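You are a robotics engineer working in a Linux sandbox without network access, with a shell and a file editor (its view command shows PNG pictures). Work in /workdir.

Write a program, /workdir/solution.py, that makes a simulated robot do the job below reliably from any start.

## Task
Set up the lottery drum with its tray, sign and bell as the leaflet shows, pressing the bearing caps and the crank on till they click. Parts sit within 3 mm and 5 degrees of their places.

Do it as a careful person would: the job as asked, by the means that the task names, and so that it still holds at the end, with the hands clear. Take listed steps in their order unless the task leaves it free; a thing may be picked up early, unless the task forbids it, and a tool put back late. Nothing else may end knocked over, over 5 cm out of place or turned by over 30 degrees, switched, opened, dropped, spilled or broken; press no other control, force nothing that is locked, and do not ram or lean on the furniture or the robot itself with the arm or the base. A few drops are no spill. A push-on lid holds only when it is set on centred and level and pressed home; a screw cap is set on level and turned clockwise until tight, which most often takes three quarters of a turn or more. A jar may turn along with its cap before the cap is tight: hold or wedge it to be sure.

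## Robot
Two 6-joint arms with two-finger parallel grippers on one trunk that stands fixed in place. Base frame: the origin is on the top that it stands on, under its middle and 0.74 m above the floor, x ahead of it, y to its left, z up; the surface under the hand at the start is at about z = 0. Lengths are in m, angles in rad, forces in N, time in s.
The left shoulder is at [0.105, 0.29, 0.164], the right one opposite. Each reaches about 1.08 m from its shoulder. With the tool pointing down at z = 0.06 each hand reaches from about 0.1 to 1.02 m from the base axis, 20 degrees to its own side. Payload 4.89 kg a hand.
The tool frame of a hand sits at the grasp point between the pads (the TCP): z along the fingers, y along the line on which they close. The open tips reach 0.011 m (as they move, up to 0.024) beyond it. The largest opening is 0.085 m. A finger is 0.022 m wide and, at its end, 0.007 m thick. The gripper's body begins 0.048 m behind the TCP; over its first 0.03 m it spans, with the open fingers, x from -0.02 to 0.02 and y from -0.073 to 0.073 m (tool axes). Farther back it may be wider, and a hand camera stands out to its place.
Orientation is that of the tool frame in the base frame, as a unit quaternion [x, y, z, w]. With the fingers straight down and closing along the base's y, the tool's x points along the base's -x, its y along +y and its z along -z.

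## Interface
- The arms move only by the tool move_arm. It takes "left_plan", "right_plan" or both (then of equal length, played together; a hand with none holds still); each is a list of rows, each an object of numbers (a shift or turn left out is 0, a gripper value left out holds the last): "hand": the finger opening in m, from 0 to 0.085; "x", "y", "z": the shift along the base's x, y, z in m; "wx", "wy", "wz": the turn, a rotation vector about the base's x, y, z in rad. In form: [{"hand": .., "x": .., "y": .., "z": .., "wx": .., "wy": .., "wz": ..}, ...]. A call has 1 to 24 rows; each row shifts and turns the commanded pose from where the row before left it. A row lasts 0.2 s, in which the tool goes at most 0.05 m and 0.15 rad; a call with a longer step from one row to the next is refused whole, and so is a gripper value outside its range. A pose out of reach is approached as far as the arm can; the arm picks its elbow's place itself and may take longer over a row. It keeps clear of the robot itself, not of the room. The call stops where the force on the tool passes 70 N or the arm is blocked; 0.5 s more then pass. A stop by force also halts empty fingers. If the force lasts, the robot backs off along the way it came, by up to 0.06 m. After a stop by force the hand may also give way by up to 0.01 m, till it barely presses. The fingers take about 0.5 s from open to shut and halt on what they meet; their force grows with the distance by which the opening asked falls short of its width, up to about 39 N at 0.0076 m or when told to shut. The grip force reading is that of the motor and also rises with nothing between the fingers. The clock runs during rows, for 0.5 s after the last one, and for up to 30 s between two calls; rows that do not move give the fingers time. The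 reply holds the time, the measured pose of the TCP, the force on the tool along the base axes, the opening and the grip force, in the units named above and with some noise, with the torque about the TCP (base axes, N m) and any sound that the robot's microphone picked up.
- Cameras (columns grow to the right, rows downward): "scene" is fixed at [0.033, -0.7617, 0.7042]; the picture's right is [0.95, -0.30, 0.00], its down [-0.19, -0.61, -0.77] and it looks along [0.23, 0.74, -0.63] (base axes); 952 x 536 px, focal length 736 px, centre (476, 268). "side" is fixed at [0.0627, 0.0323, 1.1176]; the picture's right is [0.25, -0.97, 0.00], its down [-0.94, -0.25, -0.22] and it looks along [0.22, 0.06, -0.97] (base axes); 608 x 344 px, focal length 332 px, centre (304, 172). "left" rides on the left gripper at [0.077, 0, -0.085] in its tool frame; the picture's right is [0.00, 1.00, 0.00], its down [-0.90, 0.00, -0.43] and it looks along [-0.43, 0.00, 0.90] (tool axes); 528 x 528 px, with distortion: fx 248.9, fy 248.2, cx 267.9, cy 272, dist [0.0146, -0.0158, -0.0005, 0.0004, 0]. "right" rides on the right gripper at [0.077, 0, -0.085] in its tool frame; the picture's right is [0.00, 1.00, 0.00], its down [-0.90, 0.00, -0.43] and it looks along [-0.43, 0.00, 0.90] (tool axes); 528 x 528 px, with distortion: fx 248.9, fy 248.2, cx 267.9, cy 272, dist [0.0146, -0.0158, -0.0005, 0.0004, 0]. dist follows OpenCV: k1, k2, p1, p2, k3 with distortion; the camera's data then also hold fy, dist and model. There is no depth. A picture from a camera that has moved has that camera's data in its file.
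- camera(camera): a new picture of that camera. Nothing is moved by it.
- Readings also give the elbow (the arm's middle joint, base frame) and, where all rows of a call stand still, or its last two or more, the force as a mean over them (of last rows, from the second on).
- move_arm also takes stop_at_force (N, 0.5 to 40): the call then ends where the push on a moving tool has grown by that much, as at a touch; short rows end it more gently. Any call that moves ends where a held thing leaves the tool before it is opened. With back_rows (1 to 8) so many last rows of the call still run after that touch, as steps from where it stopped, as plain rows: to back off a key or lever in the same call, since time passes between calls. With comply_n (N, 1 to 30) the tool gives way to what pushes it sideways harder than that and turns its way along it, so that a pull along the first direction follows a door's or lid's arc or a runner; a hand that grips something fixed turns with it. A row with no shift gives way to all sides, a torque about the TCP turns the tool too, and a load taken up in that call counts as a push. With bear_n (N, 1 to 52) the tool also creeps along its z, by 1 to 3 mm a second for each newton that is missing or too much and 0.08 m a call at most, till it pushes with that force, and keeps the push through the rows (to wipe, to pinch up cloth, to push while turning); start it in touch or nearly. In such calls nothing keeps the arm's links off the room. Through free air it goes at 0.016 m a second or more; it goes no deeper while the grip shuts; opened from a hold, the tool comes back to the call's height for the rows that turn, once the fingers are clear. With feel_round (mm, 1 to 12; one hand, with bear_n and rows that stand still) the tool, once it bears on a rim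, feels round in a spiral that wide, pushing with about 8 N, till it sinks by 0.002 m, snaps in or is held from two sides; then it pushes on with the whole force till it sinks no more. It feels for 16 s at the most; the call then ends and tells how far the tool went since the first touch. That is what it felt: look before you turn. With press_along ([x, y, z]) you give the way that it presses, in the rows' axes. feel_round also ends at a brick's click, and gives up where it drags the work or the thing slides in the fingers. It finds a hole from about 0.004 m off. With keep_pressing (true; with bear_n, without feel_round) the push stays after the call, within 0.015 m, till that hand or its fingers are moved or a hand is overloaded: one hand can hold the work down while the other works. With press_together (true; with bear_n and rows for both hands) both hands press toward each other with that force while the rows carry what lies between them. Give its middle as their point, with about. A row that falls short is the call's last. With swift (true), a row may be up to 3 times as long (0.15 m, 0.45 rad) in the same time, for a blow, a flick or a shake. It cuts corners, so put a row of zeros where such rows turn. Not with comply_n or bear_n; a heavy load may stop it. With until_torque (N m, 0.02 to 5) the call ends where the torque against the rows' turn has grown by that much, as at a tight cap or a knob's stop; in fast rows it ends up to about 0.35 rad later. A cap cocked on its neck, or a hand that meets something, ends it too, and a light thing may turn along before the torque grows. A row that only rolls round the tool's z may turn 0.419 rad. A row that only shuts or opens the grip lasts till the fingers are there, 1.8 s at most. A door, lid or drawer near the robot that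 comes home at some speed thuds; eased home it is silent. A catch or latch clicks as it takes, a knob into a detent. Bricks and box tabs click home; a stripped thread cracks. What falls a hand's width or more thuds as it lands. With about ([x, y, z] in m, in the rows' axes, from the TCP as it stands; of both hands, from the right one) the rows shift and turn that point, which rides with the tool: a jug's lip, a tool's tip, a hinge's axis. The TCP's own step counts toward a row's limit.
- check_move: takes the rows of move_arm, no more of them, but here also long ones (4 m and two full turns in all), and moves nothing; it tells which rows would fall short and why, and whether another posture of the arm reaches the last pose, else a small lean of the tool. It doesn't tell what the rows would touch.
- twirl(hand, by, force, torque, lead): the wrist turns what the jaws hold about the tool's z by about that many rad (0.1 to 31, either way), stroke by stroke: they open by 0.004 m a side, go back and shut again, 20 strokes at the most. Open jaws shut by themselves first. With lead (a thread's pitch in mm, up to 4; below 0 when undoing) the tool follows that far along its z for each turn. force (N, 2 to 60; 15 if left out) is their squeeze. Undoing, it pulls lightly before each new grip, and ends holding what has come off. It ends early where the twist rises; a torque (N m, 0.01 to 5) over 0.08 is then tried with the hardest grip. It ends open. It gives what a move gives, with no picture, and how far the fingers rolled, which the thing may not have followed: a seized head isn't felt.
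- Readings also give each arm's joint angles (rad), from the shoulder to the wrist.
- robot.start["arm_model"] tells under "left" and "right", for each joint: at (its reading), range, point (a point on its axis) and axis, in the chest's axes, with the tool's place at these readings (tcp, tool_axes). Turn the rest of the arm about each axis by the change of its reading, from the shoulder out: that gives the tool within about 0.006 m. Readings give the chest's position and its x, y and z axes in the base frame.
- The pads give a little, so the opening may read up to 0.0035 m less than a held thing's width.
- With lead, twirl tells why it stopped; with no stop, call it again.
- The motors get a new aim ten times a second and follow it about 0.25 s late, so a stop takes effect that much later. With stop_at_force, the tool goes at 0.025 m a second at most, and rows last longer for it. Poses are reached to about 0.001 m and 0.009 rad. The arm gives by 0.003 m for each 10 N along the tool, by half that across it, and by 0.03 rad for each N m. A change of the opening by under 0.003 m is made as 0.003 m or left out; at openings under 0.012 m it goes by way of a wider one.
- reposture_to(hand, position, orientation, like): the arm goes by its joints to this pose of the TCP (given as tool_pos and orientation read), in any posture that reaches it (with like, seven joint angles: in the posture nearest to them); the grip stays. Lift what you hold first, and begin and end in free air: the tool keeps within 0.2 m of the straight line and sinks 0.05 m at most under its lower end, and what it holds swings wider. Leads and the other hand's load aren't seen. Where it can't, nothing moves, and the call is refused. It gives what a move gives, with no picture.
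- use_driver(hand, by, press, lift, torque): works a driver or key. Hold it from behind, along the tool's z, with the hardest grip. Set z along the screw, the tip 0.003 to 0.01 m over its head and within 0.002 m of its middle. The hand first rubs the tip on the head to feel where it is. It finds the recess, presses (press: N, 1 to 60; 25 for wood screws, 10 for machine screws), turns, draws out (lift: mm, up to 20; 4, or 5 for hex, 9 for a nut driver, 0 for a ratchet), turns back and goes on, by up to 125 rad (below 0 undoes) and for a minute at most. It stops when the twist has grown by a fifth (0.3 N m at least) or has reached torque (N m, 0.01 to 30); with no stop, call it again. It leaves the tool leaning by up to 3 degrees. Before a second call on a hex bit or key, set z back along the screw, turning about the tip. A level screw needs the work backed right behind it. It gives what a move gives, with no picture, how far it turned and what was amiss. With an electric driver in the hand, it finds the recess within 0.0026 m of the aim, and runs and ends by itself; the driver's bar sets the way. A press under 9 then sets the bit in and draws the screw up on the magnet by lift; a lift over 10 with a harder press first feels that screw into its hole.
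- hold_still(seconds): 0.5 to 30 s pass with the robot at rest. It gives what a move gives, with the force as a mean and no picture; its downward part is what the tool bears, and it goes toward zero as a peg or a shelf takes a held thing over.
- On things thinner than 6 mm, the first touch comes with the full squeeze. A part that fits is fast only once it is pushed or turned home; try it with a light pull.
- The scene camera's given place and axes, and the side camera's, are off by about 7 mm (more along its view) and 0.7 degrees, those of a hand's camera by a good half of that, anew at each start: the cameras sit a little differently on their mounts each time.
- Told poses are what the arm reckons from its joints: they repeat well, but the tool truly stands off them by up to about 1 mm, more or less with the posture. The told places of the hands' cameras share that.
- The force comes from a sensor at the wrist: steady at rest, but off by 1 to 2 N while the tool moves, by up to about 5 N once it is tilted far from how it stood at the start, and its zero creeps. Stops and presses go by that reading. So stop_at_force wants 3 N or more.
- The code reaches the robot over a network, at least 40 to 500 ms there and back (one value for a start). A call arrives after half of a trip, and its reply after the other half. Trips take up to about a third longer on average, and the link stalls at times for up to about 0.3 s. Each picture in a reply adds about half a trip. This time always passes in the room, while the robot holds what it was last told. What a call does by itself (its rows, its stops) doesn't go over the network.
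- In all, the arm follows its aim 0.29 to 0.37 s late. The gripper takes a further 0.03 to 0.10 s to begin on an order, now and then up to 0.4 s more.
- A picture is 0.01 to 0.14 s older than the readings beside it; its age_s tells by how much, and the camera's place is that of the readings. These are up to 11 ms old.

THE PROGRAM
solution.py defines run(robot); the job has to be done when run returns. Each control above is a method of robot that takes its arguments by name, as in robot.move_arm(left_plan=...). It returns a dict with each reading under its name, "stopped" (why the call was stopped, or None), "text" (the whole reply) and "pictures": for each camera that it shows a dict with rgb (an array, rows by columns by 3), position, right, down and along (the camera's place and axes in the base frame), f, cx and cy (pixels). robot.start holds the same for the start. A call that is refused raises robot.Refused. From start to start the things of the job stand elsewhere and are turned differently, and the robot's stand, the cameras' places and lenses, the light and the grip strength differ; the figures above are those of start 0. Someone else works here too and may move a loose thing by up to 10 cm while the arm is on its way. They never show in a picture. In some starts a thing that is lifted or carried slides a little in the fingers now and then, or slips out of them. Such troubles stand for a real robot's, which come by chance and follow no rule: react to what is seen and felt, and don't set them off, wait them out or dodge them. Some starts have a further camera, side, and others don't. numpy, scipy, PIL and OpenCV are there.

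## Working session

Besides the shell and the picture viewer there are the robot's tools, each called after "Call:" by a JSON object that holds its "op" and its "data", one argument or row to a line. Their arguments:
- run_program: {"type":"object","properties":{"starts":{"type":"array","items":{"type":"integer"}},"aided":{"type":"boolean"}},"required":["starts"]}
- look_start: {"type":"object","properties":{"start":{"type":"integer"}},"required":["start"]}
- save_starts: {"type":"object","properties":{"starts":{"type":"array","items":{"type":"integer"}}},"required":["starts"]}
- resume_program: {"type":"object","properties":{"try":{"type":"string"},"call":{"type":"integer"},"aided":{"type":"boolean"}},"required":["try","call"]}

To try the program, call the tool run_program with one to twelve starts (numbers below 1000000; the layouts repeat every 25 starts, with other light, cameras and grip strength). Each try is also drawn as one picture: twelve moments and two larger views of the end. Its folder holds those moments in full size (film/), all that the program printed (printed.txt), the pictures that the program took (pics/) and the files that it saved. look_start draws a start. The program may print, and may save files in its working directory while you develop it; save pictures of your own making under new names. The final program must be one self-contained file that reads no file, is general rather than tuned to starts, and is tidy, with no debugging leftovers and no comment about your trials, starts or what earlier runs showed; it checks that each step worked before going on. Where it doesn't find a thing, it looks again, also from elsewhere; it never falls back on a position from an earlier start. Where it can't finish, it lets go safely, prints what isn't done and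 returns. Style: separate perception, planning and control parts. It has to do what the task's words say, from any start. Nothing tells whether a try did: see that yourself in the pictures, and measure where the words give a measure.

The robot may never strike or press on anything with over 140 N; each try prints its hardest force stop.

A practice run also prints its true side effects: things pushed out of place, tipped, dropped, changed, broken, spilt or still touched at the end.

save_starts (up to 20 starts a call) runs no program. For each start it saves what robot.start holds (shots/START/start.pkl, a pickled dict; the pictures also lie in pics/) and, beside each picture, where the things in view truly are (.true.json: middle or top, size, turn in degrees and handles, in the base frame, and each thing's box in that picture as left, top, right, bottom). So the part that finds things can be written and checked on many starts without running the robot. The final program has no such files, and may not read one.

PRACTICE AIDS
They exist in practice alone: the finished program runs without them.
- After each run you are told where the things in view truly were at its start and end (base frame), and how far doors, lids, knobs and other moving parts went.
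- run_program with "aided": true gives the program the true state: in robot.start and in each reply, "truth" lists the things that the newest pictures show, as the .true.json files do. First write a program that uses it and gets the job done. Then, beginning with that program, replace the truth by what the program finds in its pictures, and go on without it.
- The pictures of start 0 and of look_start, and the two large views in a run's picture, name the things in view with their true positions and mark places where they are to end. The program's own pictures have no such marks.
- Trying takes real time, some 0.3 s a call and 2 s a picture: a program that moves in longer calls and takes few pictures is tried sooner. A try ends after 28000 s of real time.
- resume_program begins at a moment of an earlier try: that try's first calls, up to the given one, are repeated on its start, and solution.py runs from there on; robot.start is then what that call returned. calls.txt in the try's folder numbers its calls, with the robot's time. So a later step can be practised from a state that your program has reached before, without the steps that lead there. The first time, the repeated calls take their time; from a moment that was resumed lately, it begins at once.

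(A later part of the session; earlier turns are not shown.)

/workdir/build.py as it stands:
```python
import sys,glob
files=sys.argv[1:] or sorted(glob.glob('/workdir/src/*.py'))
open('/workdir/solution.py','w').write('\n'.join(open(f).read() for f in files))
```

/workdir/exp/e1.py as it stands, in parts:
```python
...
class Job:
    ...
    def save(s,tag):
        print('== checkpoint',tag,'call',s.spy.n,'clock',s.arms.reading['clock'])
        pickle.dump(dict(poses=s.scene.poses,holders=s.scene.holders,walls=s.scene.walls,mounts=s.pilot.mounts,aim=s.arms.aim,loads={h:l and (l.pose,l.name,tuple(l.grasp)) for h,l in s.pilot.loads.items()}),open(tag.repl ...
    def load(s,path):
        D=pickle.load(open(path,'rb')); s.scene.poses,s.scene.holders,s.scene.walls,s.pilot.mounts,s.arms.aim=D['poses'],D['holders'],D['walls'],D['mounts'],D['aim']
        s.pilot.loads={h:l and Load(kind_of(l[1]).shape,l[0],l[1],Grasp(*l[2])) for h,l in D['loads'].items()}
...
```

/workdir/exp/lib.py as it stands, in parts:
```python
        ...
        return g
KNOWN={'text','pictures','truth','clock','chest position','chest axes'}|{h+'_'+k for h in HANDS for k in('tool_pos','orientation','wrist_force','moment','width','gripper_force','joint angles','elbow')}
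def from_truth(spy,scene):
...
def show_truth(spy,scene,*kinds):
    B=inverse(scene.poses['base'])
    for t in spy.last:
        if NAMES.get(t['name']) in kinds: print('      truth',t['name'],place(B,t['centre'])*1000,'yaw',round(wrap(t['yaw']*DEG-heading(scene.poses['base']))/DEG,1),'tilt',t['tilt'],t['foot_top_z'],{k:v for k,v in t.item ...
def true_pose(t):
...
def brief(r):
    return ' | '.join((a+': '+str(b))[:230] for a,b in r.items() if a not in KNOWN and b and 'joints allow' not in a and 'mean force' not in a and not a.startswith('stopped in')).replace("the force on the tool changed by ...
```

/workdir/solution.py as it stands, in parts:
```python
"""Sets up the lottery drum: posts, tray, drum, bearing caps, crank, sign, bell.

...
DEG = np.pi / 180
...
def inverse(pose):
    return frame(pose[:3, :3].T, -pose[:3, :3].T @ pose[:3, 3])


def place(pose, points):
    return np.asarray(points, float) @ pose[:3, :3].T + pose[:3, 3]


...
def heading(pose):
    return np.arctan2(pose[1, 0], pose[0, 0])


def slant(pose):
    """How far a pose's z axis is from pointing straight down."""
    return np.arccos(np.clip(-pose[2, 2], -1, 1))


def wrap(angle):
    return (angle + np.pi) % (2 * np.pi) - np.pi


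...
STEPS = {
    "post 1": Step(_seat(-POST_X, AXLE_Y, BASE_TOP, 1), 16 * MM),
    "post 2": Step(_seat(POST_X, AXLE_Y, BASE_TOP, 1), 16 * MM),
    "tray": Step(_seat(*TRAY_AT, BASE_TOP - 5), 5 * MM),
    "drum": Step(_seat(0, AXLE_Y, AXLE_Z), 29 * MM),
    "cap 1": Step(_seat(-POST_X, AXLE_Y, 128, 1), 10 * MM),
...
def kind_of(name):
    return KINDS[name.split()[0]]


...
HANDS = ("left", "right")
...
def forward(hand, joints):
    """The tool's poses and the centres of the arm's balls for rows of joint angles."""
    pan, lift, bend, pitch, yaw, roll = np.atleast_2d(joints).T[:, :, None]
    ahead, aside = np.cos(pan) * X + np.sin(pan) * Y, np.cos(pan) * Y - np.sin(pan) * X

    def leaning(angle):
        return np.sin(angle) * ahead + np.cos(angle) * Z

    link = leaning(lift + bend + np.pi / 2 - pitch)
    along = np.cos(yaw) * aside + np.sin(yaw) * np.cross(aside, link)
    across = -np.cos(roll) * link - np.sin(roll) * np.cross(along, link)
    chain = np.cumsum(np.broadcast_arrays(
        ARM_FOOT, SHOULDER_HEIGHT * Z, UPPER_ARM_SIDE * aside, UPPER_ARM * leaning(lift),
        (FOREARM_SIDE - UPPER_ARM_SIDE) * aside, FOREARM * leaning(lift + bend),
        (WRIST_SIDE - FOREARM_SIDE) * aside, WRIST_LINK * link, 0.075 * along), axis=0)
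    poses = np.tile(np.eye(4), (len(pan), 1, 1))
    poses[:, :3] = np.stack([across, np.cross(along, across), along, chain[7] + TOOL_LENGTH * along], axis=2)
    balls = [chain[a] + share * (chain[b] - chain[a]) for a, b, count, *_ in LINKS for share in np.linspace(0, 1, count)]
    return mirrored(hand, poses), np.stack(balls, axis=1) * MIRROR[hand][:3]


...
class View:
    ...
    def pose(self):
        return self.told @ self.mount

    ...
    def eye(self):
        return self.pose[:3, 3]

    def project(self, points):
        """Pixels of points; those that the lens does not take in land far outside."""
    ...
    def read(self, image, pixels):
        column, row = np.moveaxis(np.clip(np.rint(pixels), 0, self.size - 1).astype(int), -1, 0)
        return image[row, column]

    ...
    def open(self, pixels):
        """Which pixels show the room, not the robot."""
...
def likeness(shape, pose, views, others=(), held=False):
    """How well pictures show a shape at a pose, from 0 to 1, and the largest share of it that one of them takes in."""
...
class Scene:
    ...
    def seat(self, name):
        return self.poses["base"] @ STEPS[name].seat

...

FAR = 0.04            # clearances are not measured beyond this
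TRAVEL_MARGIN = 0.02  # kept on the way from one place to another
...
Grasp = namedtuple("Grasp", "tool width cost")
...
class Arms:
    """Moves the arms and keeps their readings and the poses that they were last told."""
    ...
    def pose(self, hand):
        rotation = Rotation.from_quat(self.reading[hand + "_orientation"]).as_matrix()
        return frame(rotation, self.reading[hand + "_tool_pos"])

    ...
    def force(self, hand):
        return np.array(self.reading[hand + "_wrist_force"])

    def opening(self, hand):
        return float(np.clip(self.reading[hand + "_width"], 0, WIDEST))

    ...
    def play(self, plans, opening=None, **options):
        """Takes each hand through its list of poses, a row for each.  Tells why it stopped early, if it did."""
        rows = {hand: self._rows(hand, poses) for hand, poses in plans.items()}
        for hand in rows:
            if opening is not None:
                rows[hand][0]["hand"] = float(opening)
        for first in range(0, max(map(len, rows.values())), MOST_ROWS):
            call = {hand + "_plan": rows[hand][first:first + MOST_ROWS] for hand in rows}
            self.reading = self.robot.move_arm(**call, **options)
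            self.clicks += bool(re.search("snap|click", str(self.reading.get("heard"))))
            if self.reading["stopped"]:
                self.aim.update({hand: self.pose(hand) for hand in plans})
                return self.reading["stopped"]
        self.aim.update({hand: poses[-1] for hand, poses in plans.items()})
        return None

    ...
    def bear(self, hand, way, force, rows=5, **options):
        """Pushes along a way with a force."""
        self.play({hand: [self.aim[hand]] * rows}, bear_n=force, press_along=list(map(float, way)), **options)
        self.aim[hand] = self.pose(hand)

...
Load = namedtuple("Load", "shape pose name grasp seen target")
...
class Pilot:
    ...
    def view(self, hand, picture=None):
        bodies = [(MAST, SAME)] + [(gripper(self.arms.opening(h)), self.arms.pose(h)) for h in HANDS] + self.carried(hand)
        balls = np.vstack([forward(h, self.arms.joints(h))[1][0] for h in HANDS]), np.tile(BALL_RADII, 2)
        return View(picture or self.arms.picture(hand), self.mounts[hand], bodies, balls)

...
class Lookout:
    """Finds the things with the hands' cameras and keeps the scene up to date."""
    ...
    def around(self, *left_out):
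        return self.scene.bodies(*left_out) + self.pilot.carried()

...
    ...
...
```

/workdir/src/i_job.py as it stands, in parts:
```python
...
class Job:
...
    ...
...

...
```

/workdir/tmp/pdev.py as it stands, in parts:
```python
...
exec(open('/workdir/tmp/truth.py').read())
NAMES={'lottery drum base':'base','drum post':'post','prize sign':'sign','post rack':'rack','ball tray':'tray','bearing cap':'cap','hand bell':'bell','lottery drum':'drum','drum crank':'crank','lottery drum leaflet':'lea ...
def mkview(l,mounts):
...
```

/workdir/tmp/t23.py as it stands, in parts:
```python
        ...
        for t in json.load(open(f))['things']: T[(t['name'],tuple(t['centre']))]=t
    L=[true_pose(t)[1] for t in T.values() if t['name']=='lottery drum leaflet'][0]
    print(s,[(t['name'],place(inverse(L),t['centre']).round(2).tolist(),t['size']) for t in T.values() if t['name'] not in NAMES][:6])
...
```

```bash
        for y, tilt in ((-0.14, 20), (-0.02, 20), (-0.25, 30), (0.08, 30)):
            poses = [shift(x, y + aside, 0.42) @ turn(-tilt * DEG * Y) @ DOWN for x in (0.36, 0.33) for aside in (0, -0.05, -0.1)]
            free = rank_poses(self.pilot.space("right"), poses, 0.1 * np.arange(6), self.arms.joints("right"), WIDEST)
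            if free:
                self.pilot.go("right", min(free, key=lambda option: option[0])[1])
                views.append(self.pilot.view("right"))
                score, pose = search_leaflet(views)
                if score > 0.45:
                    self.scene.add("leaflet", pose)
                    return views
        raise Trouble("the leaflet is not to be seen")

    def _calibrate(self, hand):
        """Corrects where a hand's camera sits, from three views of the base that differ by a roll of the wrist."""
        base, views = self.scene.poses["base"], []
        poses = [shift(*base[:2, 3] + (x, y), 0.27) @ DOWN for x in (-0.04, 0, 0.04, 0.08, 0.12) for y in (-0.04, 0, 0.04)]
        self.pilot.go_to_best([hand], poses, [5 * np.linalg.norm(pose[:2, 3] - base[:2, 3]) for pose in poses])
        posture = self.arms.joints(hand)
        for roll in (-1.9, 0.0, 1.9) if posture[5] < 0 else (1.9, 0.0, -1.9):
            with contextlib.suppress(Trouble):
                self.pilot.go(hand, np.r_[posture[:5], roll])
            views.append(self.pilot.view(hand))
        others = self.around("base")
        self.scene.move("base", fit(BASE, base, views, others, reaches=(10, 6, 3, 2.5), calibrate=True))
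        return views

    def _search(self, name, views, area):
        """Likely poses of a thing, with all that sits on it, in an area."""
        scene, kind = self.scene, kind_of(name)
        known = name in scene.poses
        shape = scene.whole(name) if known else FULL_RACK if name == "rack" else kind.shape
        turns = np.arange(0, 180 if name[:3] in ("cap", "tra") else 360, 15) * DEG
        others = self.around(*scene.group(name)) + [(MAST, SAME), (ARM_FEET, SAME)]
        floor = scene.floor if known and name != "base" else lambda points: 0 * points[..., 0]
        return search(shape, kind.rests if known else kind.rests[:1], turns, views, area, others, floor)

    def _closer(self, name, pose):
        """Looks at a likely pose from two sides.  Gives the best pose around there, with its likeness."""
        scene = self.scene
        point, views = place(pose, kind_of(name).shape.centre), []
        for _ in range(2):
            views.append(self.look_at(point, NEAR_LOOK + 0.1 * (name in ("base", "rack", "drum")), scene.group(name), views))
        reach = 0.02 + 0.4 * kind_of(name).shape.radius
        return (self._search(name, views, Area(shift(*point[:2]), (reach, reach))) or [(0.0, pose)])[0]

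    def find(self, name, views=None, sure=SURE):
        """Looks for a thing, first where it was last and then all over the table, until the pictures confirm it."""
        scene, views, refuted = self.scene, [] if views is None else views, []
        spots, centre = self.spots()[2 if views else 0:], kind_of(name).shape.centre
        if name in scene.poses:
            last = place(scene.poses[name], centre) * (1, 1, 0) + 0.02 * Z
            spots = [last, last] + sorted(spots, key=lambda spot: np.linalg.norm(spot - last))
        for spot in [None] * bool(views) + spots:
            with contextlib.suppress(Trouble):
                if spot is not None:
                    views.append(self.look_at(spot, 0.28, scene.group(name), views[-2:]))
                area = self.kit_area() if spot is None else Area(shift(*spot[:2]), (0.2, 0.2))
                for score, pose in self._search(name, views, area)[:6]:
                    point = place(pose, centre)
                    if score < LIKELY or any(np.linalg.norm(point - other) < 0.025 for other in refuted):
                        continue
                    if score < sure:
                        refuted.append(point)
                        score, pose = self._closer(name, pose)
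                    if score > CONFIRMED:
                        return self._enter(name, pose)
        raise Trouble(f"the {name} is not to be found")

    def _enter(self, name, pose):
        scene = self.scene
        if name in scene.poses:
            scene.move(name, pose)
        elif name == "rack":
            for part, seat in RACK_PLACES.items():
                scene.add(part, pose @ seat, "rack")
        scene.add(name, pose)
        scene.doubtful.discard(name)

    def clear_doubts(self):
        """Finds again what was not where it had been."""
        scene = self.scene
        for name in [name for name in ("base", "rack", *STEPS) if name in scene.doubtful]:
            holder = scene.holders[name]
            if holder == "rack":
                self.find("rack")
                if self.shows(name, self.views_of(name, 2)) > CONFIRMED:
                    scene.doubtful.discard(name)
                    continue
            self.find(name)

    def views_of(self, name, count):
        shape, pose, views = kind_of(name).shape, self.scene.poses[name], []
        top = place(pose, shape.corners)[:, 2].max()
        for _ in range(count):
            views.append(self.look_at(place(pose, shape.centre), max(top + 0.08, NEAR_LOOK), self.scene.group(name), views))
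        return views

    def shows(self, name, views):
        """How well some views show a thing at the place where it is taken to be."""
        shape, others = kind_of(name).shape, self.around(name)
        spread = np.array([1.5 * MM] * 3 + [1.5 * DEG] * 3)
        return likeness(shape, fit(shape, self.scene.poses[name], views, others, spread, reaches=(4, 2.5)), views, others)[0]

    def measure(self, name, views):
        """Takes a thing's exact pose from close views."""
        shape, others = kind_of(name).shape, self.around(name)
        pose = fit(shape, self.scene.poses[name], views, others)
        if likeness(shape, pose, views, others)[0] < LIKELY:
            self.scene.doubtful.add(name)
            raise Trouble(f"the {name} is not where it was")
        self.scene.move(name, pose)

    def review(self, view):
        """Checks the loose things in a view, and follows up those that have been moved."""
        scene, moved = self.scene, []
        for name in [name for name, holder in scene.holders.items() if holder is None and name != "leaflet"]:
            shape, pose, others = kind_of(name).shape, scene.poses[name], self.around(name)
            if likeness(shape, pose, [view], others)[1] < 0.3 or self.shows(name, [view]) > LIKELY:
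                continue
            for score, found in self._search(name, [view], Area(shift(*pose[:2, 3]), (0.13, 0.13)))[:1]:
                if score > CONFIRMED + 0.1 and np.linalg.norm(place(found, shape.centre) - place(pose, shape.centre)) > 4 * MM:
                    scene.move(name, found)
                    moved.append(name)
        if moved:
            raise Trouble(f"the {' and the '.join(moved)} had been moved")

    def drum_roll(self, span):
        """Looks how far the mounted drum is turned from where the leaflet shows it."""
        scene = self.scene
        views, others = self.views_of("drum", 2), self.around(*scene.group("drum"))
        self.measure("base", views)
        others = self.around(*scene.group("drum"))
        score, pose = search_roll(scene.whole("drum"), scene.seat("drum") @ turn(scene.roll_of("drum") * X), views, others, span)
        if score < LIKELY:
            raise Trouble("the drum is not to be seen on its posts")
        scene.move("drum", pose)
        return scene.roll_of("drum")
EOF
cat > src/h_fitter.py <<'EOF'

STAND_OFF = 0.06
HARDEST_PRESS = 52.0


def in_pads(tool, pose, grasp):
    """A part's pose in the tool's frame once the pads have centred and squared it."""
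    error = inverse(pose @ grasp.tool) @ tool
    slide = np.r_[error[:3, 3], Rotation.from_matrix(error[:3, :3]).as_rotvec()] * (1, 0, 1, 0, 1, 0)
    return inverse(grasp.tool @ twist(slide))


class Fitter:
    """The skills of the job: to pick, to set down, to seat, to press and to turn.  Each checks its outcome."""

    def __init__(self, lookout):
        self.lookout, self.pilot, self.arms, self.scene = lookout, lookout.pilot, lookout.arms, lookout.scene

    def _approach(self, hand, goal, opening=None):
        """Brings a hand down to a pose after a look from above.  Gives that view and one from the pose."""
        self.pilot.go_over(hand, goal, opening)
        views = [self.pilot.view(hand)]
        self.lookout.review(views[0])
        self.pilot.come_down(hand, goal)
        return views + [self.pilot.view(hand)]

    def _leave(self, hand, opening):
        self.arms.set_fingers(hand, opening)
        self.arms.straight(hand, backed_off(self.arms.aim[hand], STAND_OFF), 0.01)

    def pick(self, name, carry):
        arms, scene, hand, grasp = self.arms, self.scene, carry.hand, carry.grasp
        shape = kind_of(name).shape
        self.pilot.make_way(hand, scene.poses[name] @ grasp.tool)
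        views = self._approach(hand, backed_off(scene.poses[name] @ grasp.tool, STAND_OFF), carry.opening)
        self.lookout.measure(name, views[1:])
        tool = scene.poses[name] @ grasp.tool
        try:
            if arms.feel(hand, backed_off(tool, 0.75 * STAND_OFF), 6, 0.005) or arms.feel(hand, tool, 6, 0.005):
                raise Trouble("the fingers met something on the way to it")
            arms.settle(hand, tool)
            held = in_pads(arms.pose(hand), scene.poses[name], grasp)
            if fit_in_hand(shape, arms.pose(hand), inverse(arms.pose(hand)) @ scene.poses[name], self.pilot.view(hand))[0] < 0.3:
                raise Trouble("it is not between the fingers")
            arms.set_fingers(hand, 0)
            if abs(arms.opening(hand) - grasp.width) > 4.5 * MM:
                raise Trouble("the fingers did not shut on it")
        except Trouble:
            scene.doubtful.add(name)
            self._leave(hand, carry.opening)
            raise
        seen = fit_in_hand(shape, arms.pose(hand), held, self.pilot.view(hand))
        self.pilot.loads[hand] = Load(shape, held, name, grasp, seen, carry.target)
        scene.remove(name)
        if arms.feel(hand, shift(z=0.035) @ arms.aim[hand], 15, 0.005):
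            raise Trouble("it did not lift freely")

    def note_drops(self):
        """Gives up the loads that are no longer between the fingers."""
        for hand, load in self.pilot.loads.items():
            if load:
                self.arms.rest(hand)
                if self.arms.opening(hand) < 0.4 * load.grasp.width:
                    print(f"The {load.name} slipped out of the {hand} hand.")
                    self.pilot.loads[hand] = None
                    self.scene.add(load.name, shift(*self.arms.pose(hand)[:2, 3]) @ kind_of(load.name).rests[0])
                    self.scene.doubtful.add(load.name)

    def _track(self, hand, view):
        """Follows up how far the held part has slid in the fingers."""
        load, tool = self.pilot.loads[hand], self.arms.pose(hand)
        if self.arms.opening(hand) < 0.4 * load.grasp.width:
            raise Trouble("it is no longer in the hand")
        before, then = load.seen
        score, now = fit_in_hand(load.shape, tool, then, view)
        if score < 0.85 * before:
            starts = [shift(*-sunk * tool[2, :3] * (1, 0, 1)) @ turn(angle * Y) @ then
                      for sunk in np.arange(0, 16, 5) * MM for angle in np.arange(-16, 17, 8) * DEG]
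            score, now = max((fit_in_hand(load.shape, tool, start, view) for start in starts), key=lambda item: item[0])
        if np.abs(view.project(place(tool @ now, load.shape.probes)) - view.project(place(tool @ then, load.shape.probes))).mean() > 0.8:
            self.pilot.loads[hand] = load._replace(pose=now @ inverse(then) @ load.pose, seen=(score, now))

    def _let_go(self, hand, pose, holder=None):
        load = self.pilot.loads[hand]
        self.pilot.loads[hand] = None
        self.scene.add(load.name, pose, holder)
        self._leave(hand, release_opening(load.grasp))

    def set_down(self, hand, stop):
        """Sets the held part down on the table."""
        arms, loads = self.arms, self.pilot.loads
        self.pilot.make_way(hand, stop @ inverse(loads[hand].pose))
        self._track(hand, self._approach(hand, shift(z=0.025) @ stop @ inverse(loads[hand].pose))[1])
        tool = stop @ inverse(loads[hand].pose)
        if not arms.feel(hand, shift(z=0.012) @ tool, 4) and not arms.feel(hand, shift(z=-0.012) @ tool, 4, 1.5 * MM):
            raise Trouble("it did not come to rest on the table")
        self._let_go(hand, stop)

    def _tool_for(self, hand, relative, out=0.0):
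        """The tool's pose with the held part at a pose on the base, or so far out of it."""
        load = self.pilot.loads[hand]
        return self.scene.poses["base"] @ shift(*out * STEPS[load.name].side) @ relative @ inverse(load.pose)

    def _slide_in(self, hand, relative):
        """Slides the held part into its seat, feeling round for it if need be.  Gives the free force reading."""
        arms, load = self.arms, self.pilot.loads[hand]
        entry, side = STEPS[load.name].entry, self.scene.poses["base"][:3, :3] @ STEPS[load.name].side
        before = self._tool_for(hand, relative, entry + 5 * MM)
        start, point = arms.aim[hand], load.pose[:3, 3]

        def short():
            return (place(arms.pose(hand), point) - place(self._tool_for(hand, relative), point)) @ side

        if arms.feel(hand, before, 5, 0.005):
            arms.straight(hand, start, 0.01)
            raise Trouble("it met something on the way to its seat")
        arms.settle(hand, before, point)
        zero, near_enough = arms.force(hand), min(0.4 * entry, 4 * MM)
        arms.feel(hand, shift(*-(entry + 0.012) * side) @ arms.aim[hand], 4.5, 1.5 * MM)
        if short() > near_enough:
            arms.bear(hand, -side, 10, 2, feel_round=4)
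            arms.unload({hand: zero})
        if not -6 * MM < short() < near_enough:
            arms.feel(hand, shift(*(entry + 0.015 - short()) * side) @ arms.aim[hand], 20)
            raise Trouble("it did not go into its seat")
        return zero

    def seat(self, hand, target):
        """Lowers the held part into its place on the base and lets go."""
        name, relative = self.pilot.loads[hand].name, inverse(self.scene.poses["base"]) @ target
        hover = self._tool_for(hand, relative, 0.11 if name == "drum" else STEPS[name].entry + 0.025)
        self.pilot.make_way(hand, self._tool_for(hand, relative))
        views = self._approach(hand, hover)
        self._track(hand, views[1])
        self.lookout.measure("base", views)
        self._slide_in(hand, relative)
        self._let_go(hand, self.scene.poses["base"] @ relative, "base")

    def press_cap(self, name):
        """Presses a seated cap down with the shut fingertips, harder and harder, until it clicks."""
        arms, clicks, lift = self.arms, self.arms.clicks, 0.025
        poses, costs = cap_presses(self.scene.seat(name), np.sign(STEPS[name].seat[0, 3]))
        hand, over = self.pilot.go_to_best(HANDS, [shift(z=lift) @ pose for pose in poses], costs, 0.0, 2 * MM)
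        touched = arms.feel(hand, shift(z=-lift - 6 * MM) @ over, 5, 2 * MM)
        seated = touched and arms.pose(hand)[2, 3] < over[2, 3] - lift + 4 * MM
        for force in np.linspace(16, HARDEST_PRESS, 5) if seated else []:
            if arms.clicks == clicks:
                arms.bear(hand, -Z, force)
        arms.nudge({hand: 0.05 * Z}, 5)
        if arms.clicks == clicks:
            self.scene.doubtful.add(name)
            raise Trouble("it did not click" if seated else "it does not sit on its post")

    def press_crank(self, hand, target, backing):
        """Presses the held crank onto the axle until it clicks, while the other hand backs the axle's far end."""
        arms, scene, helper, clicks = self.arms, self.scene, OTHER[hand], self.arms.clicks
        relative, behind = inverse(scene.poses["base"]) @ target, inverse(scene.poses["base"]) @ backing
        self.pilot.make_way(helper, backing)
        views = self._approach(helper, scene.poses["base"] @ shift(-BACKING_GAP) @ behind, 0.0)
        views += self._approach(hand, self._tool_for(hand, relative, STEPS["crank"].entry + 0.008))
        self._track(hand, views[-1])
        self.lookout.measure("base", views)
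        side = scene.poses["base"][:3, 0]
        try:
            if not arms.feel(helper, scene.poses["base"] @ behind, 4, 2 * MM):
                arms.settle(helper, scene.poses["base"] @ behind)
            zeros = {helper: arms.force(helper), hand: self._slide_in(hand, relative)}
            for _ in range(25):
                if arms.clicks > clicks or (arms.force(hand) - zeros[hand]) @ side > HARDEST_PRESS:
                    break
                arms.nudge({hand: -MM * side, helper: MM * side})
            arms.unload(zeros)
            if arms.clicks == clicks:
                arms.feel(hand, shift(*0.025 * side) @ arms.aim[hand], 20)
                raise Trouble("it did not click")
        finally:
            arms.nudge({helper: -BACKING_GAP * side}, 2)
        self._let_go(hand, scene.poses["base"] @ relative, "drum")

    def turn_drum(self, goal, span):
        """Turns the mounted drum by its faces to an angle, from within a span of where it was.  Tells whether it could."""
        arms, scene, opening = self.arms, self.scene, DRUM_GRIP.width * MM + RELEASE_GAP
        for _ in range(5):
            missing = wrap(goal - self.lookout.drum_roll(span))
            if abs(missing) < 2 * DEG:
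                return True
            stroke = plan_stroke(self.pilot.spaces(*scene.group("drum")), scene.seat("drum"), missing)
            if stroke is None:
                break
            hand, span = stroke.hand, 45 * DEG if "crank" in scene.group("drum") else 20 * DEG
            self.pilot.make_way(hand, *stroke.poses[::6])
            self._approach(hand, backed_off(stroke.poses[0], 0.05), opening)
            if not arms.feel(hand, stroke.poses[0], 5, 0.005):
                arms.settle(hand, stroke.poses[0])
                arms.set_fingers(hand, 0)
                start = arms.pose(hand)
                arms.play({hand: stroke.poses[1:]}, stop_at_force=20)
                scene.move("drum", arms.pose(hand) @ inverse(start) @ scene.poses["drum"])
            self._leave(hand, opening)
        return False
EOF
cat > src/i_job.py <<'EOF'

# =============================================================================
# The job
# =============================================================================

ATTEMPTS = 8
CRANK_ROLLS = np.array([90, -90, 70, -70, 110, -110]) * DEG


class Job:
    """Goes through the leaflet's steps in order, and tries a step anew when it has gone wrong."""

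    def __init__(self, robot):
        self.arms, self.scene = Arms(robot), Scene()
        self.pilot = Pilot(self.arms, self.scene)
        self.lookout = Lookout(self.pilot)
        self.fitter = Fitter(self.lookout)
        self.clicked = set()

    def seated(self, name):
        return self.scene.holders.get(name) in ("base", "drum") and name not in self.scene.doubtful

    def done(self, name):
        return self.seated(name) and (name in self.clicked or not name.startswith("cap"))

    def holder(self, name):
        return next((hand for hand, load in self.pilot.loads.items() if load and load.name == name), None)

    def stops(self, name):
        area = self.lookout.kit_area()._replace(reach=(0.2, 0.36))
        return free_stops(kind_of(name), grid_of(area, 0.02).reshape(-1, 3), self.pilot.obstacles(name) + [(ARM_FEET, SAME)])

    def put_aside(self, hand):
        load = self.pilot.loads[hand]
        stop = next(filter(lambda stop: stop is not None, (plan_put(self.pilot.space(hand, alone=True), load, stops)
                                                           for stops in self.stops(load.name))), None)
        if stop is None:
            raise Trouble(f"there is no place to set the {load.name} down")
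        self.fitter.set_down(hand, stop)

    def fetch(self, name, targets, leads_on):
        """Gets a part into a hand that can take it to one of the targets.  Gives that hand and target."""
        kind = kind_of(name)
        for _ in range(4):
            hand = self.holder(name)
            if hand:
                target = plan_put(self.pilot.space(hand, alone=True), self.pilot.loads[hand], targets, leads_on)
                if target is not None:
                    return hand, target
                self.put_aside(hand)
            spaces, pose = self.pilot.spaces(name), self.scene.poses[name]
            carry = plan_carry(spaces, kind, pose, targets, leads_on)
            relay = None if carry else plan_relay(spaces, kind, pose, targets, self.stops(name), leads_on)
            if not (carry or relay):
                break
            self.fitter.pick(name, carry or relay)
            if relay:
                self.fitter.set_down(relay.hand, relay.target)
        raise Trouble("no hand can take it to its place")

    def fit_part(self, name):
        clicks = self.arms.clicks
        if not self.seated(name):
            targets = [self.scene.seat(name) @ twin for twin in kind_of(name).twins]
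            self.fitter.seat(*self.fetch(name, targets, lambda hand, target, tool: True))
        if name.startswith("cap"):
            if self.arms.clicks == clicks:
                self.fitter.press_cap(name)
            self.clicked.add(name)
        elif (self.lookout.shows(name, self.lookout.views_of(name, 1)) < LIKELY
              and self.lookout.shows(name, self.lookout.views_of(name, 2)) < LIKELY):
            self.scene.doubtful.add(name)
            raise Trouble("it is not to be seen in its place")

    def fit_crank(self):
        """The crank goes on with its arm about level, so the drum is first turned to match."""
        scene = self.scene

        def targets(rolls):
            return [scene.seat("crank") @ turn(roll * X) for roll in rolls]

        def backing(hand, target, tool):
            base, spaces = scene.poses["base"], self.pilot.spaces("crank")
            return plan_backing(spaces[hand], backings(spaces[OTHER[hand]], base), base, tool, 0.033)

        def backed(*way):
            return backing(*way) is not None

        rolls = CRANK_ROLLS
        if not self.holder("crank"):
            spaces = self.pilot.spaces("crank")
            stops = itertools.chain([scene.poses["crank"]], *self.stops("crank"))
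            carry = next(filter(None, (plan_carry(spaces, KINDS["crank"], stop, targets(rolls), backed) for stop in stops)), None)
            if carry is None:
                raise Trouble("the hands cannot get at both ends of the axle")
            self.fitter.turn_drum(rotation_between(SAME, inverse(scene.seat("crank")) @ carry.target)[0], 20 * DEG)
        if np.abs(rolls - scene.roll_of("drum")).min() < 4 * DEG:
            rolls = [scene.roll_of("drum")]
        hand, target = self.fetch("crank", targets(rolls), backed)
        self.fitter.press_crank(hand, target, backing(hand, target, target @ inverse(self.pilot.loads[hand].pose)))
        scene.move("drum", scene.seat("drum") @ turn(0.5 * scene.roll_of("crank") * X) @ turn((scene.roll_of("drum") - scene.roll_of("crank")) * X))

    def persist(self, title, action):
        """Tries an action until it works."""
        for _ in range(ATTEMPTS):
            try:
                self.fitter.note_drops()
                self.lookout.clear_doubts()
                return action()
            except Trouble as trouble:
                print(f"{title}: {trouble}.")
        raise Trouble(f"gave up on the {title}")

    def assemble(self):
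        self.lookout.survey()
        for name in STEPS:
            if name == "crank":
                self.persist(name, self.fit_crank)
                with contextlib.suppress(Trouble):
                    self.persist("drum's turn", lambda: self.fitter.turn_drum(0.0, 50 * DEG))
            else:
                self.persist(name, functools.partial(self.fit_part, name))

    def withdraw(self):
        """Sets down what is still held and takes both hands clear."""
        self.fitter.note_drops()
        for hand in HANDS:
            with contextlib.suppress(Trouble):
                if self.pilot.loads[hand]:
                    self.put_aside(hand)
        for hand in sorted(HANDS, key=lambda hand: self.arms.pose(hand)[2, 3]):
            with contextlib.suppress(Trouble):
                self.pilot.make_way(OTHER[hand])


def run(robot):
    job = Job(robot)
    try:
        job.assemble()
    except Trouble as trouble:
        print(f"Stopped: {trouble}.")
    job.withdraw()
    missing = [name for name in STEPS if not job.done(name)]
    print(f"Not done: {', '.join(missing)}." if missing else "The lottery drum is set up.")
EOF
python - <<'EOF'
def sub(f,a,b):
    s=open(f).read(); assert s.count(a)==1,(f,a,s.count(a)); open(f,'w').write(s.replace(a,b))
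sub('/workdir/src/a_geometry.py','import functools\n','import contextlib\nimport functools\n')
open('/workdir/src/c_robot.py','a').write('''ARM_FEET = Shape([turned([(0, 76), (230, 76)], None, centre=ARM_FOOT * MIRROR[hand][:3] / MM, sides=12) for hand in HANDS],
                 spacing=20 * MM)
''')
e='/workdir/src/e_planning.py'
sub(e,'def rank_poses(space, poses, costs, now, opening, load=None):','def rank_poses(space, poses, costs, now, opening, load=None, margin=0.6 * TRAVEL_MARGIN):')
sub(e,'if room > 0.6 * TRAVEL_MARGIN]','if room > margin]')
f='/workdir/src/f_control.py'
sub(f,'def go_to_best(self, hands, poses, costs, opening=None):','def go_to_best(self, hands, poses, costs, opening=None, margin=0.6 * TRAVEL_MARGIN):')
sub(f,'max(self.arms.opening(hand), opening or 0), self.loads[hand])]','max(self.arms.opening(hand), opening or 0), self.loads[hand], margin)]')
EOF
python build.py && python -m pyflakes solution.py 2>/dev/null; python -c "
import time;t=time.time();exec(open('/workdir/solution.py').read());print(time.time()-t)"
```

```text
0.9899206161499023
```

```bash
cd /workdir && cat > exp/trace.py <<'EOF'
import pickle,time,traceback,os
np.set_printoptions(precision=2,suppress=True,linewidth=200)
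NAMES={'lottery drum base':'base','drum post':'post','prize sign':'sign','post rack':'rack','ball tray':'tray','bearing cap':'cap','hand bell':'bell','lottery drum':'drum','drum crank':'crank','lottery drum leaflet':'leaflet'}
KNOWN={'text','pictures','truth','clock','chest position','chest axes'}|{h+'_'+k for h in HANDS for k in('tool_pos','orientation','wrist_force','moment','width','gripper_force','joint angles','elbow')}
def six(D): return np.r_[D[:3,3]*1000,Rotation.from_matrix(D[:3,:3]).as_rotvec()/DEG].round(1)
def brief(r):
    return ' | '.join((a+': '+str(b))[:260] for a,b in r.items() if a not in KNOWN and b and 'joints allow' not in a and 'mean force' not in a and not a.startswith('stopped in')).replace("the force on the tool changed by as much as was asked; the commanded pose now lies on the row's line, as far along as the tool got",'force')
class G: n=0; clock=0; last=[]; job=None; depth=0; pics=0; t0=time.process_time()
def say(*a): print('%4d %4.0fs'%(G.n,G.clock)+' '*G.depth,*a)
class Spy:
    def __init__(s,robot): s.r=robot; s.start=robot.start; s.Refused=robot.Refused
    def __getattr__(s,k):
        f=getattr(s.r,k)
        def g(**kw):
            G.n+=1; r=f(**kw); G.clock=r.get('clock',G.clock)
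            if k=='camera':
                G.pics+=1; G.last=[t for t in r.get('truth') or [] if isinstance(t,dict) and 'centre' in t]
            if k=='move_arm' and (r['stopped'] or r.get('heard') or 'bear_n' in kw):
                say('  >',{a:b for a,b in kw.items() if 'plan' not in a and a!='press_along'},brief(r),*[np.array(r[h+'_wrist_force']) for h in HANDS if h+'_plan' in kw])
            return r
        return g
def truth(*kinds):
    sc=G.job.scene; B=inverse(sc.poses['base'])
    for t in G.last:
        if NAMES.get(t['name']) in kinds: say('  truth',NAMES[t['name']],(place(B,t['centre'])*1000).round(1),'yaw',round(wrap(t['yaw']*DEG-heading(sc.poses['base']))/DEG,1),'tilt',t['tilt'],t['foot_top_z'])
def arg(a):
    if isinstance(a,str): return a
    if isinstance(a,Carry): return '%s w%.0f/%.0f slant %.0f cost %.2f'%(a.hand,a.grasp.width*1e3,a.opening*1e3,slant(a.target@a.grasp.tool)/DEG,a.cost)
    if isinstance(a,np.ndarray): return str((a[:3,3] if a.ndim==2 else a).round(3))+(' %.0fdeg'%(heading(a)/DEG) if a.ndim==2 else '')
    if isinstance(a,(float,np.floating)): return '%.3f'%a
    return ''
def wrap_method(cls,name,before=True,after=None):
    f=getattr(cls,name)
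    def g(s,*a,**k):
        if before: say(name,*filter(None,map(arg,a)))
        G.depth+=1
        try: r=f(s,*a,**k)
        except Trouble as e:
            say('! %s: %s'%(name,e)); raise
        finally: G.depth-=1
        if after: after(s,r,*a)
        return r
    setattr(cls,name,g)
def wrap_func(name,after):
    f=globals()[name]
    def g(*a,**k):
        t=time.process_time(); r=f(*a,**k); after(r,time.process_time()-t,*a); return r
    globals()[name]=g
_measure=Lookout.measure
def measure(s,name,views):
    old=s.scene.poses[name]; shape=kind_of(name).shape
    try: _measure(s,name,views)
    finally:
        say('  measured',name,six(inverse(old)@s.scene.poses[name]),np.round(likeness(shape,s.scene.poses[name],views,s.around(name)),2))
        if name=='base': truth('base')
Lookout.measure=measure
wrap_method(Lookout,'find'); wrap_method(Lookout,'_closer')
wrap_method(Lookout,'_search',False,lambda s,r,name,views,area: say('  search',name,len(views),*['%.2f%s'%(a,arg(b)) for a,b in r[:4]]))
wrap_method(Lookout,'look_at',False,lambda s,r,p,*a: say('  looked at',p.round(2),'from',r.eye.round(2)))
wrap_method(Lookout,'_calibrate',False,lambda s,r,h: say('  mount',h,six(s.pilot.mounts[h])))
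_shows=Lookout.shows
def shows(s,name,views):
    r=_shows(s,name,views)
    if r<0.55 or s.scene.holders[name]: say('  shows',name,round(r,2),round(likeness(kind_of(name).shape,s.scene.poses[name],views,s.around(name))[1],2))
    if s.scene.holders[name]: truth(name.split()[0])
    return r
Lookout.shows=shows
wrap_method(Lookout,'drum_roll',False,lambda s,r,*a:(say('  drum roll',round(r/DEG,1)),truth('drum','crank')))
for m in 'pick set_down seat press_cap press_crank turn_drum'.split(): wrap_method(Fitter,m)
wrap_method(Pilot,'go_over',False); wrap_method(Pilot,'shun'); wrap_method(Pilot,'go_to_best',False)
_track=Fitter._track
def track(s,hand,view):
    old=s.pilot.loads[hand]; T=s.arms.pose(hand)
    _track(s,hand,view); new=s.pilot.loads[hand]; sc,now=_fih(old.shape,T,old.seen[1],view)
    px=np.abs(view.project(place(T@now,old.shape.probes))-view.project(place(T@old.seen[1],old.shape.probes))).mean()
    say('  in hand %.2f/%.2f'%(sc,old.seen[0]),'bias',six(old.seen[1]@inverse(old.pose)),'diff',six(now@inverse(old.seen[1])),'px %.2f'%px,'taken',six(new.pose@inverse(old.pose)),'w %.1f'%(s.arms.opening(hand)*1e3))
    for t in G.last:
        c=place(T@new.pose,new.shape.centre)
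        if NAMES.get(t['name'])==new.name.split()[0] and np.linalg.norm(c-t['centre'])<0.03: say('  truth-model in tool',((np.array(t['centre'])-c)@T[:3,:3]*1000).round(1),'tilt',t['tilt'])
Fitter._track=track
_fih=fit_in_hand
def _in(r,t,*a):
    if sys._getframe(2).f_code.co_name=='pick': say('  between fingers %.2f'%r[0],six(r[1]@inverse(a[2])))
import sys
wrap_func('fit_in_hand',_in)
def _slid(s,r,hand,rel):
    l=s.pilot.loads[hand]; say('  in seat',six(inverse(s.scene.poses['base']@rel)@s.arms.pose(hand)@l.pose),'force',s.arms.force(hand)-r)
wrap_method(Fitter,'_slide_in',False,_slid)
_bear=Arms.bear
def bear(s,hand,*a,**k):
    l=G.job.pilot.loads[hand]
    if l: say('  stuck at',six(inverse(G.job.scene.seat(l.name))@s.pose(hand)@l.pose)[:3])
    return _bear(s,hand,*a,**k)
Arms.bear=bear
wrap_func('plan_carry',lambda r,t,*a: (r is None or t>3) and say('  plan_carry',r and arg(r),'%.1fs'%t))
wrap_func('plan_relay',lambda r,t,*a: say('  plan_relay',r and arg(r),'%.1fs'%t))
wrap_func('plan_stroke',lambda r,t,*a: say('  stroke',r and (r.hand,round(r.angle/DEG)),'%.1fs'%t))
wrap_func('search_roll',lambda r,t,*a: say('  roll score %.2f %.1fs'%(r[0],t)))
def save(tag):
    j=G.job; sc=j.scene
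    say('== checkpoint',tag,'cpu %.0f'%(time.process_time()-G.t0),'pics',G.pics)
    pickle.dump(dict(n=G.n,scene=vars(sc),mounts=j.pilot.mounts,aim=j.arms.aim,clicked=j.clicked,loads={h:l and (l.pose,l.name,tuple(l.grasp),l.seen,l.target) for h,l in j.pilot.loads.items()}),open('%04d.pkl'%G.n,'wb'))
_persist=Job.persist
def persist(s,title,action):
    save('before '+title); return _persist(s,title,action)
Job.persist=persist
_init=Job.__init__
RESUME=None
def init(s,robot):
    _init(s,robot); G.job=s
    if RESUME:
        D=pickle.load(open(RESUME,'rb')); G.n=D['n']; vars(s.scene).update(D['scene']); s.pilot.mounts,s.arms.aim,s.clicked=D['mounts'],D['aim'],D['clicked']
        s.pilot.loads={h:l and Load(kind_of(l[1]).shape,l[0],l[1],Grasp(*l[2]),*l[3:]) for h,l in D['loads'].items()}
        s.lookout.survey=lambda:None
Job.__init__=init
_run=run
def run(robot):
    try: _run(Spy(robot))
    except Exception: print(traceback.format_exc())
    say('END cpu %.0f'%(time.process_time()-G.t0),'pics',G.pics)
EOF
python - <<'EOF'
def sub(f,a,b):
    s=open(f).read(); assert s.count(a)==1,(f,a,s.count(a)); open(f,'w').write(s.replace(a,b))
sub('/workdir/src/i_job.py','''        for name in STEPS:
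            if name == "crank":''','''        for name in [name for name in STEPS if not self.done(name)]:
            if name == "crank":''')
EOF
python build.py src/*.py exp/trace.py && python -c "exec(open('/workdir/solution.py').read())"
```

```text
(no output)
```

Call:
{"op": "run_program", "data": {
  "starts": [0],
  "aided": true
}}

```text
start 0: the program ran to its end; ended at 134 s after 71 calls; force stops 0; side effects: none; picture: runs/016_start0/film.png
truly, at the start (base frame, m): lottery drum base middle [0.409, 0.011, 0.016], turned -82.0 degrees; drum post middle [0.43, 0.295, 0.074], turned 29.0 degrees; drum post middle [0.456, 0.247, 0.074], turned 29.0 degrees; lottery drum middle [0.452, -0.213, 0.069], turned 92.0 degrees; ball tray middle [0.188, -0.053, 0.01], turned 2.0 degrees; hand bell middle [0.348, -0.351, 0.048], turned -112.0 degrees; prize sign middle [0.403, 0.343, 0.06], turned 29.0 degrees; bearing cap middle [0.179, 0.058, 0.011], turned -93.0 degrees; bearing cap middle [0.268, 0.34, 0.011], turned -128.0 degrees; drum crank middle [0.312, -0.241, 0.011], turned -150.0 degrees; lottery drum leaflet middle [0.641, 0.052, 0.133], turned -84.0 degrees; post rack middle [0.43, 0.295, 0.012], turned -61.0 degrees
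truly, at the end (base frame, m): lottery drum base middle [0.409, 0.011, 0.016], turned -82.0 degrees; drum post middle [0.43, 0.295, 0.074], turned 29.0 degrees; drum post middle [0.456, 0.247, 0.074], turned 29.0 degrees; lottery drum middle [0.452, -0.213, 0.069], turned 92.0 degrees; ball tray middle [0.188, -0.053, 0.01], turned 2.0 degrees; hand bell middle [0.348, -0.351, 0.048], turned -112.0 degrees; prize sign middle [0.403, 0.343, 0.06], turned 29.0 degrees; bearing cap middle [0.179, 0.058, 0.011], turned -93.0 degrees; bearing cap middle [0.268, 0.34, 0.011], turned -128.0 degrees; drum crank middle [0.312, -0.241, 0.011], turned -150.0 degrees
   9    9s   looked at [ 0.41 -0.2   0.02] from [ 0.33 -0.2   0.44]
  12   14s   looked at [0.36 0.3  0.02] from [0.35 0.3  0.44]
  12   14s find base
  12   14s    search base 7 0.59[ 0.41  0.01 -0.  ] -82deg 0.26[ 0.41  0.01 -0.  ] 97deg 0.21[ 0.42 -0.01  0.  ] 6deg 0.14[0.4 0.  0. ] -166deg
  23   33s   mount right [ 1.4 -2.2 -4.7 -0.2  0.2  0.1]
  37   61s   mount left [-0.1 -3.5  1.7  0.2 -0.  -0. ]
  37   61s find rack
  37   61s    search rack 13 0.75[ 0.43  0.29 -0.  ] 29deg 0.52[ 0.43  0.29 -0.  ] -150deg 0.33[ 0.4  -0.49 -0.  ] 1deg 0.28[ 0.42  0.29 -0.  ] 59deg
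  37   61s find drum
  37   61s    search drum 13 0.69[ 0.45 -0.2   0.07] -88deg 0.60[ 0.45 -0.2   0.07] 92deg 0.26[ 0.45 -0.21  0.07] -63deg 0.20[ 0.45 -0.2   0.07] 116deg
  37   61s  _closer drum [ 0.45 -0.2   0.07] -88deg
  40   71s     looked at [ 0.45 -0.21  0.07] from [ 0.46 -0.21  0.35]
  43   74s     looked at [ 0.45 -0.21  0.07] from [ 0.61 -0.13  0.32]
  43   74s     search drum 2 0.33[ 0.46 -0.2   0.07] 90deg 0.16[ 0.47 -0.2   0.07] -77deg 0.13[ 0.47 -0.2   0.07] 118deg 0.11[ 0.47 -0.2   0.07] -45deg
  47   82s    looked at [0.15 0.14 0.02] from [0.25 0.31 0.33]
  47   82s    search drum 14 0.12[ 0.19 -0.03  0.07] -165deg 0.12[ 0.19 -0.05  0.07] -103deg 0.10[ 0.19 -0.04  0.07] 44deg 0.09[ 0.21 -0.07  0.07] 15deg
  50   88s    looked at [0.49 0.36 0.02] from [0.5  0.37 0.36]
  50   88s    search drum 15
  57  105s    looked at [0.19 0.43 0.02] from [0.18 0.09 0.3 ]
  57  105s    search drum 16
  60  109s    looked at [ 0.18 -0.18  0.02] from [ 0.18 -0.18  0.37]
  60  109s    search drum 17 0.11[ 0.18 -0.04  0.07] 58deg 0.10[ 0.21 -0.06  0.07] -149deg 0.09[ 0.43 -0.27  0.07] -154deg 0.08[ 0.41 -0.27  0.07] 178deg
  65  117s    looked at [0.34 0.05 0.02] from [0.34 0.04 0.37]
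  65  117s    search drum 18 0.10[ 0.19 -0.05  0.07] 46deg 0.09[ 0.19 -0.05  0.07] -129deg
  68  124s    looked at [ 0.57 -0.26  0.02] from [ 0.57 -0.27  0.37]
  68  124s    search drum 19 0.69[ 0.45 -0.2   0.07] -88deg 0.58[ 0.45 -0.2   0.07] 93deg 0.23[ 0.4  -0.5   0.07] -177deg 0.23[ 0.37 -0.49  0.07] -14deg
  68  124s  ! find: the drum is not to be found
Stopped: the drum is not to be found.
Not done: post 1, post 2, tray, drum, cap 1, cap 2, crank, sign, bell.
  71  134s END cpu 26 pics 19
```

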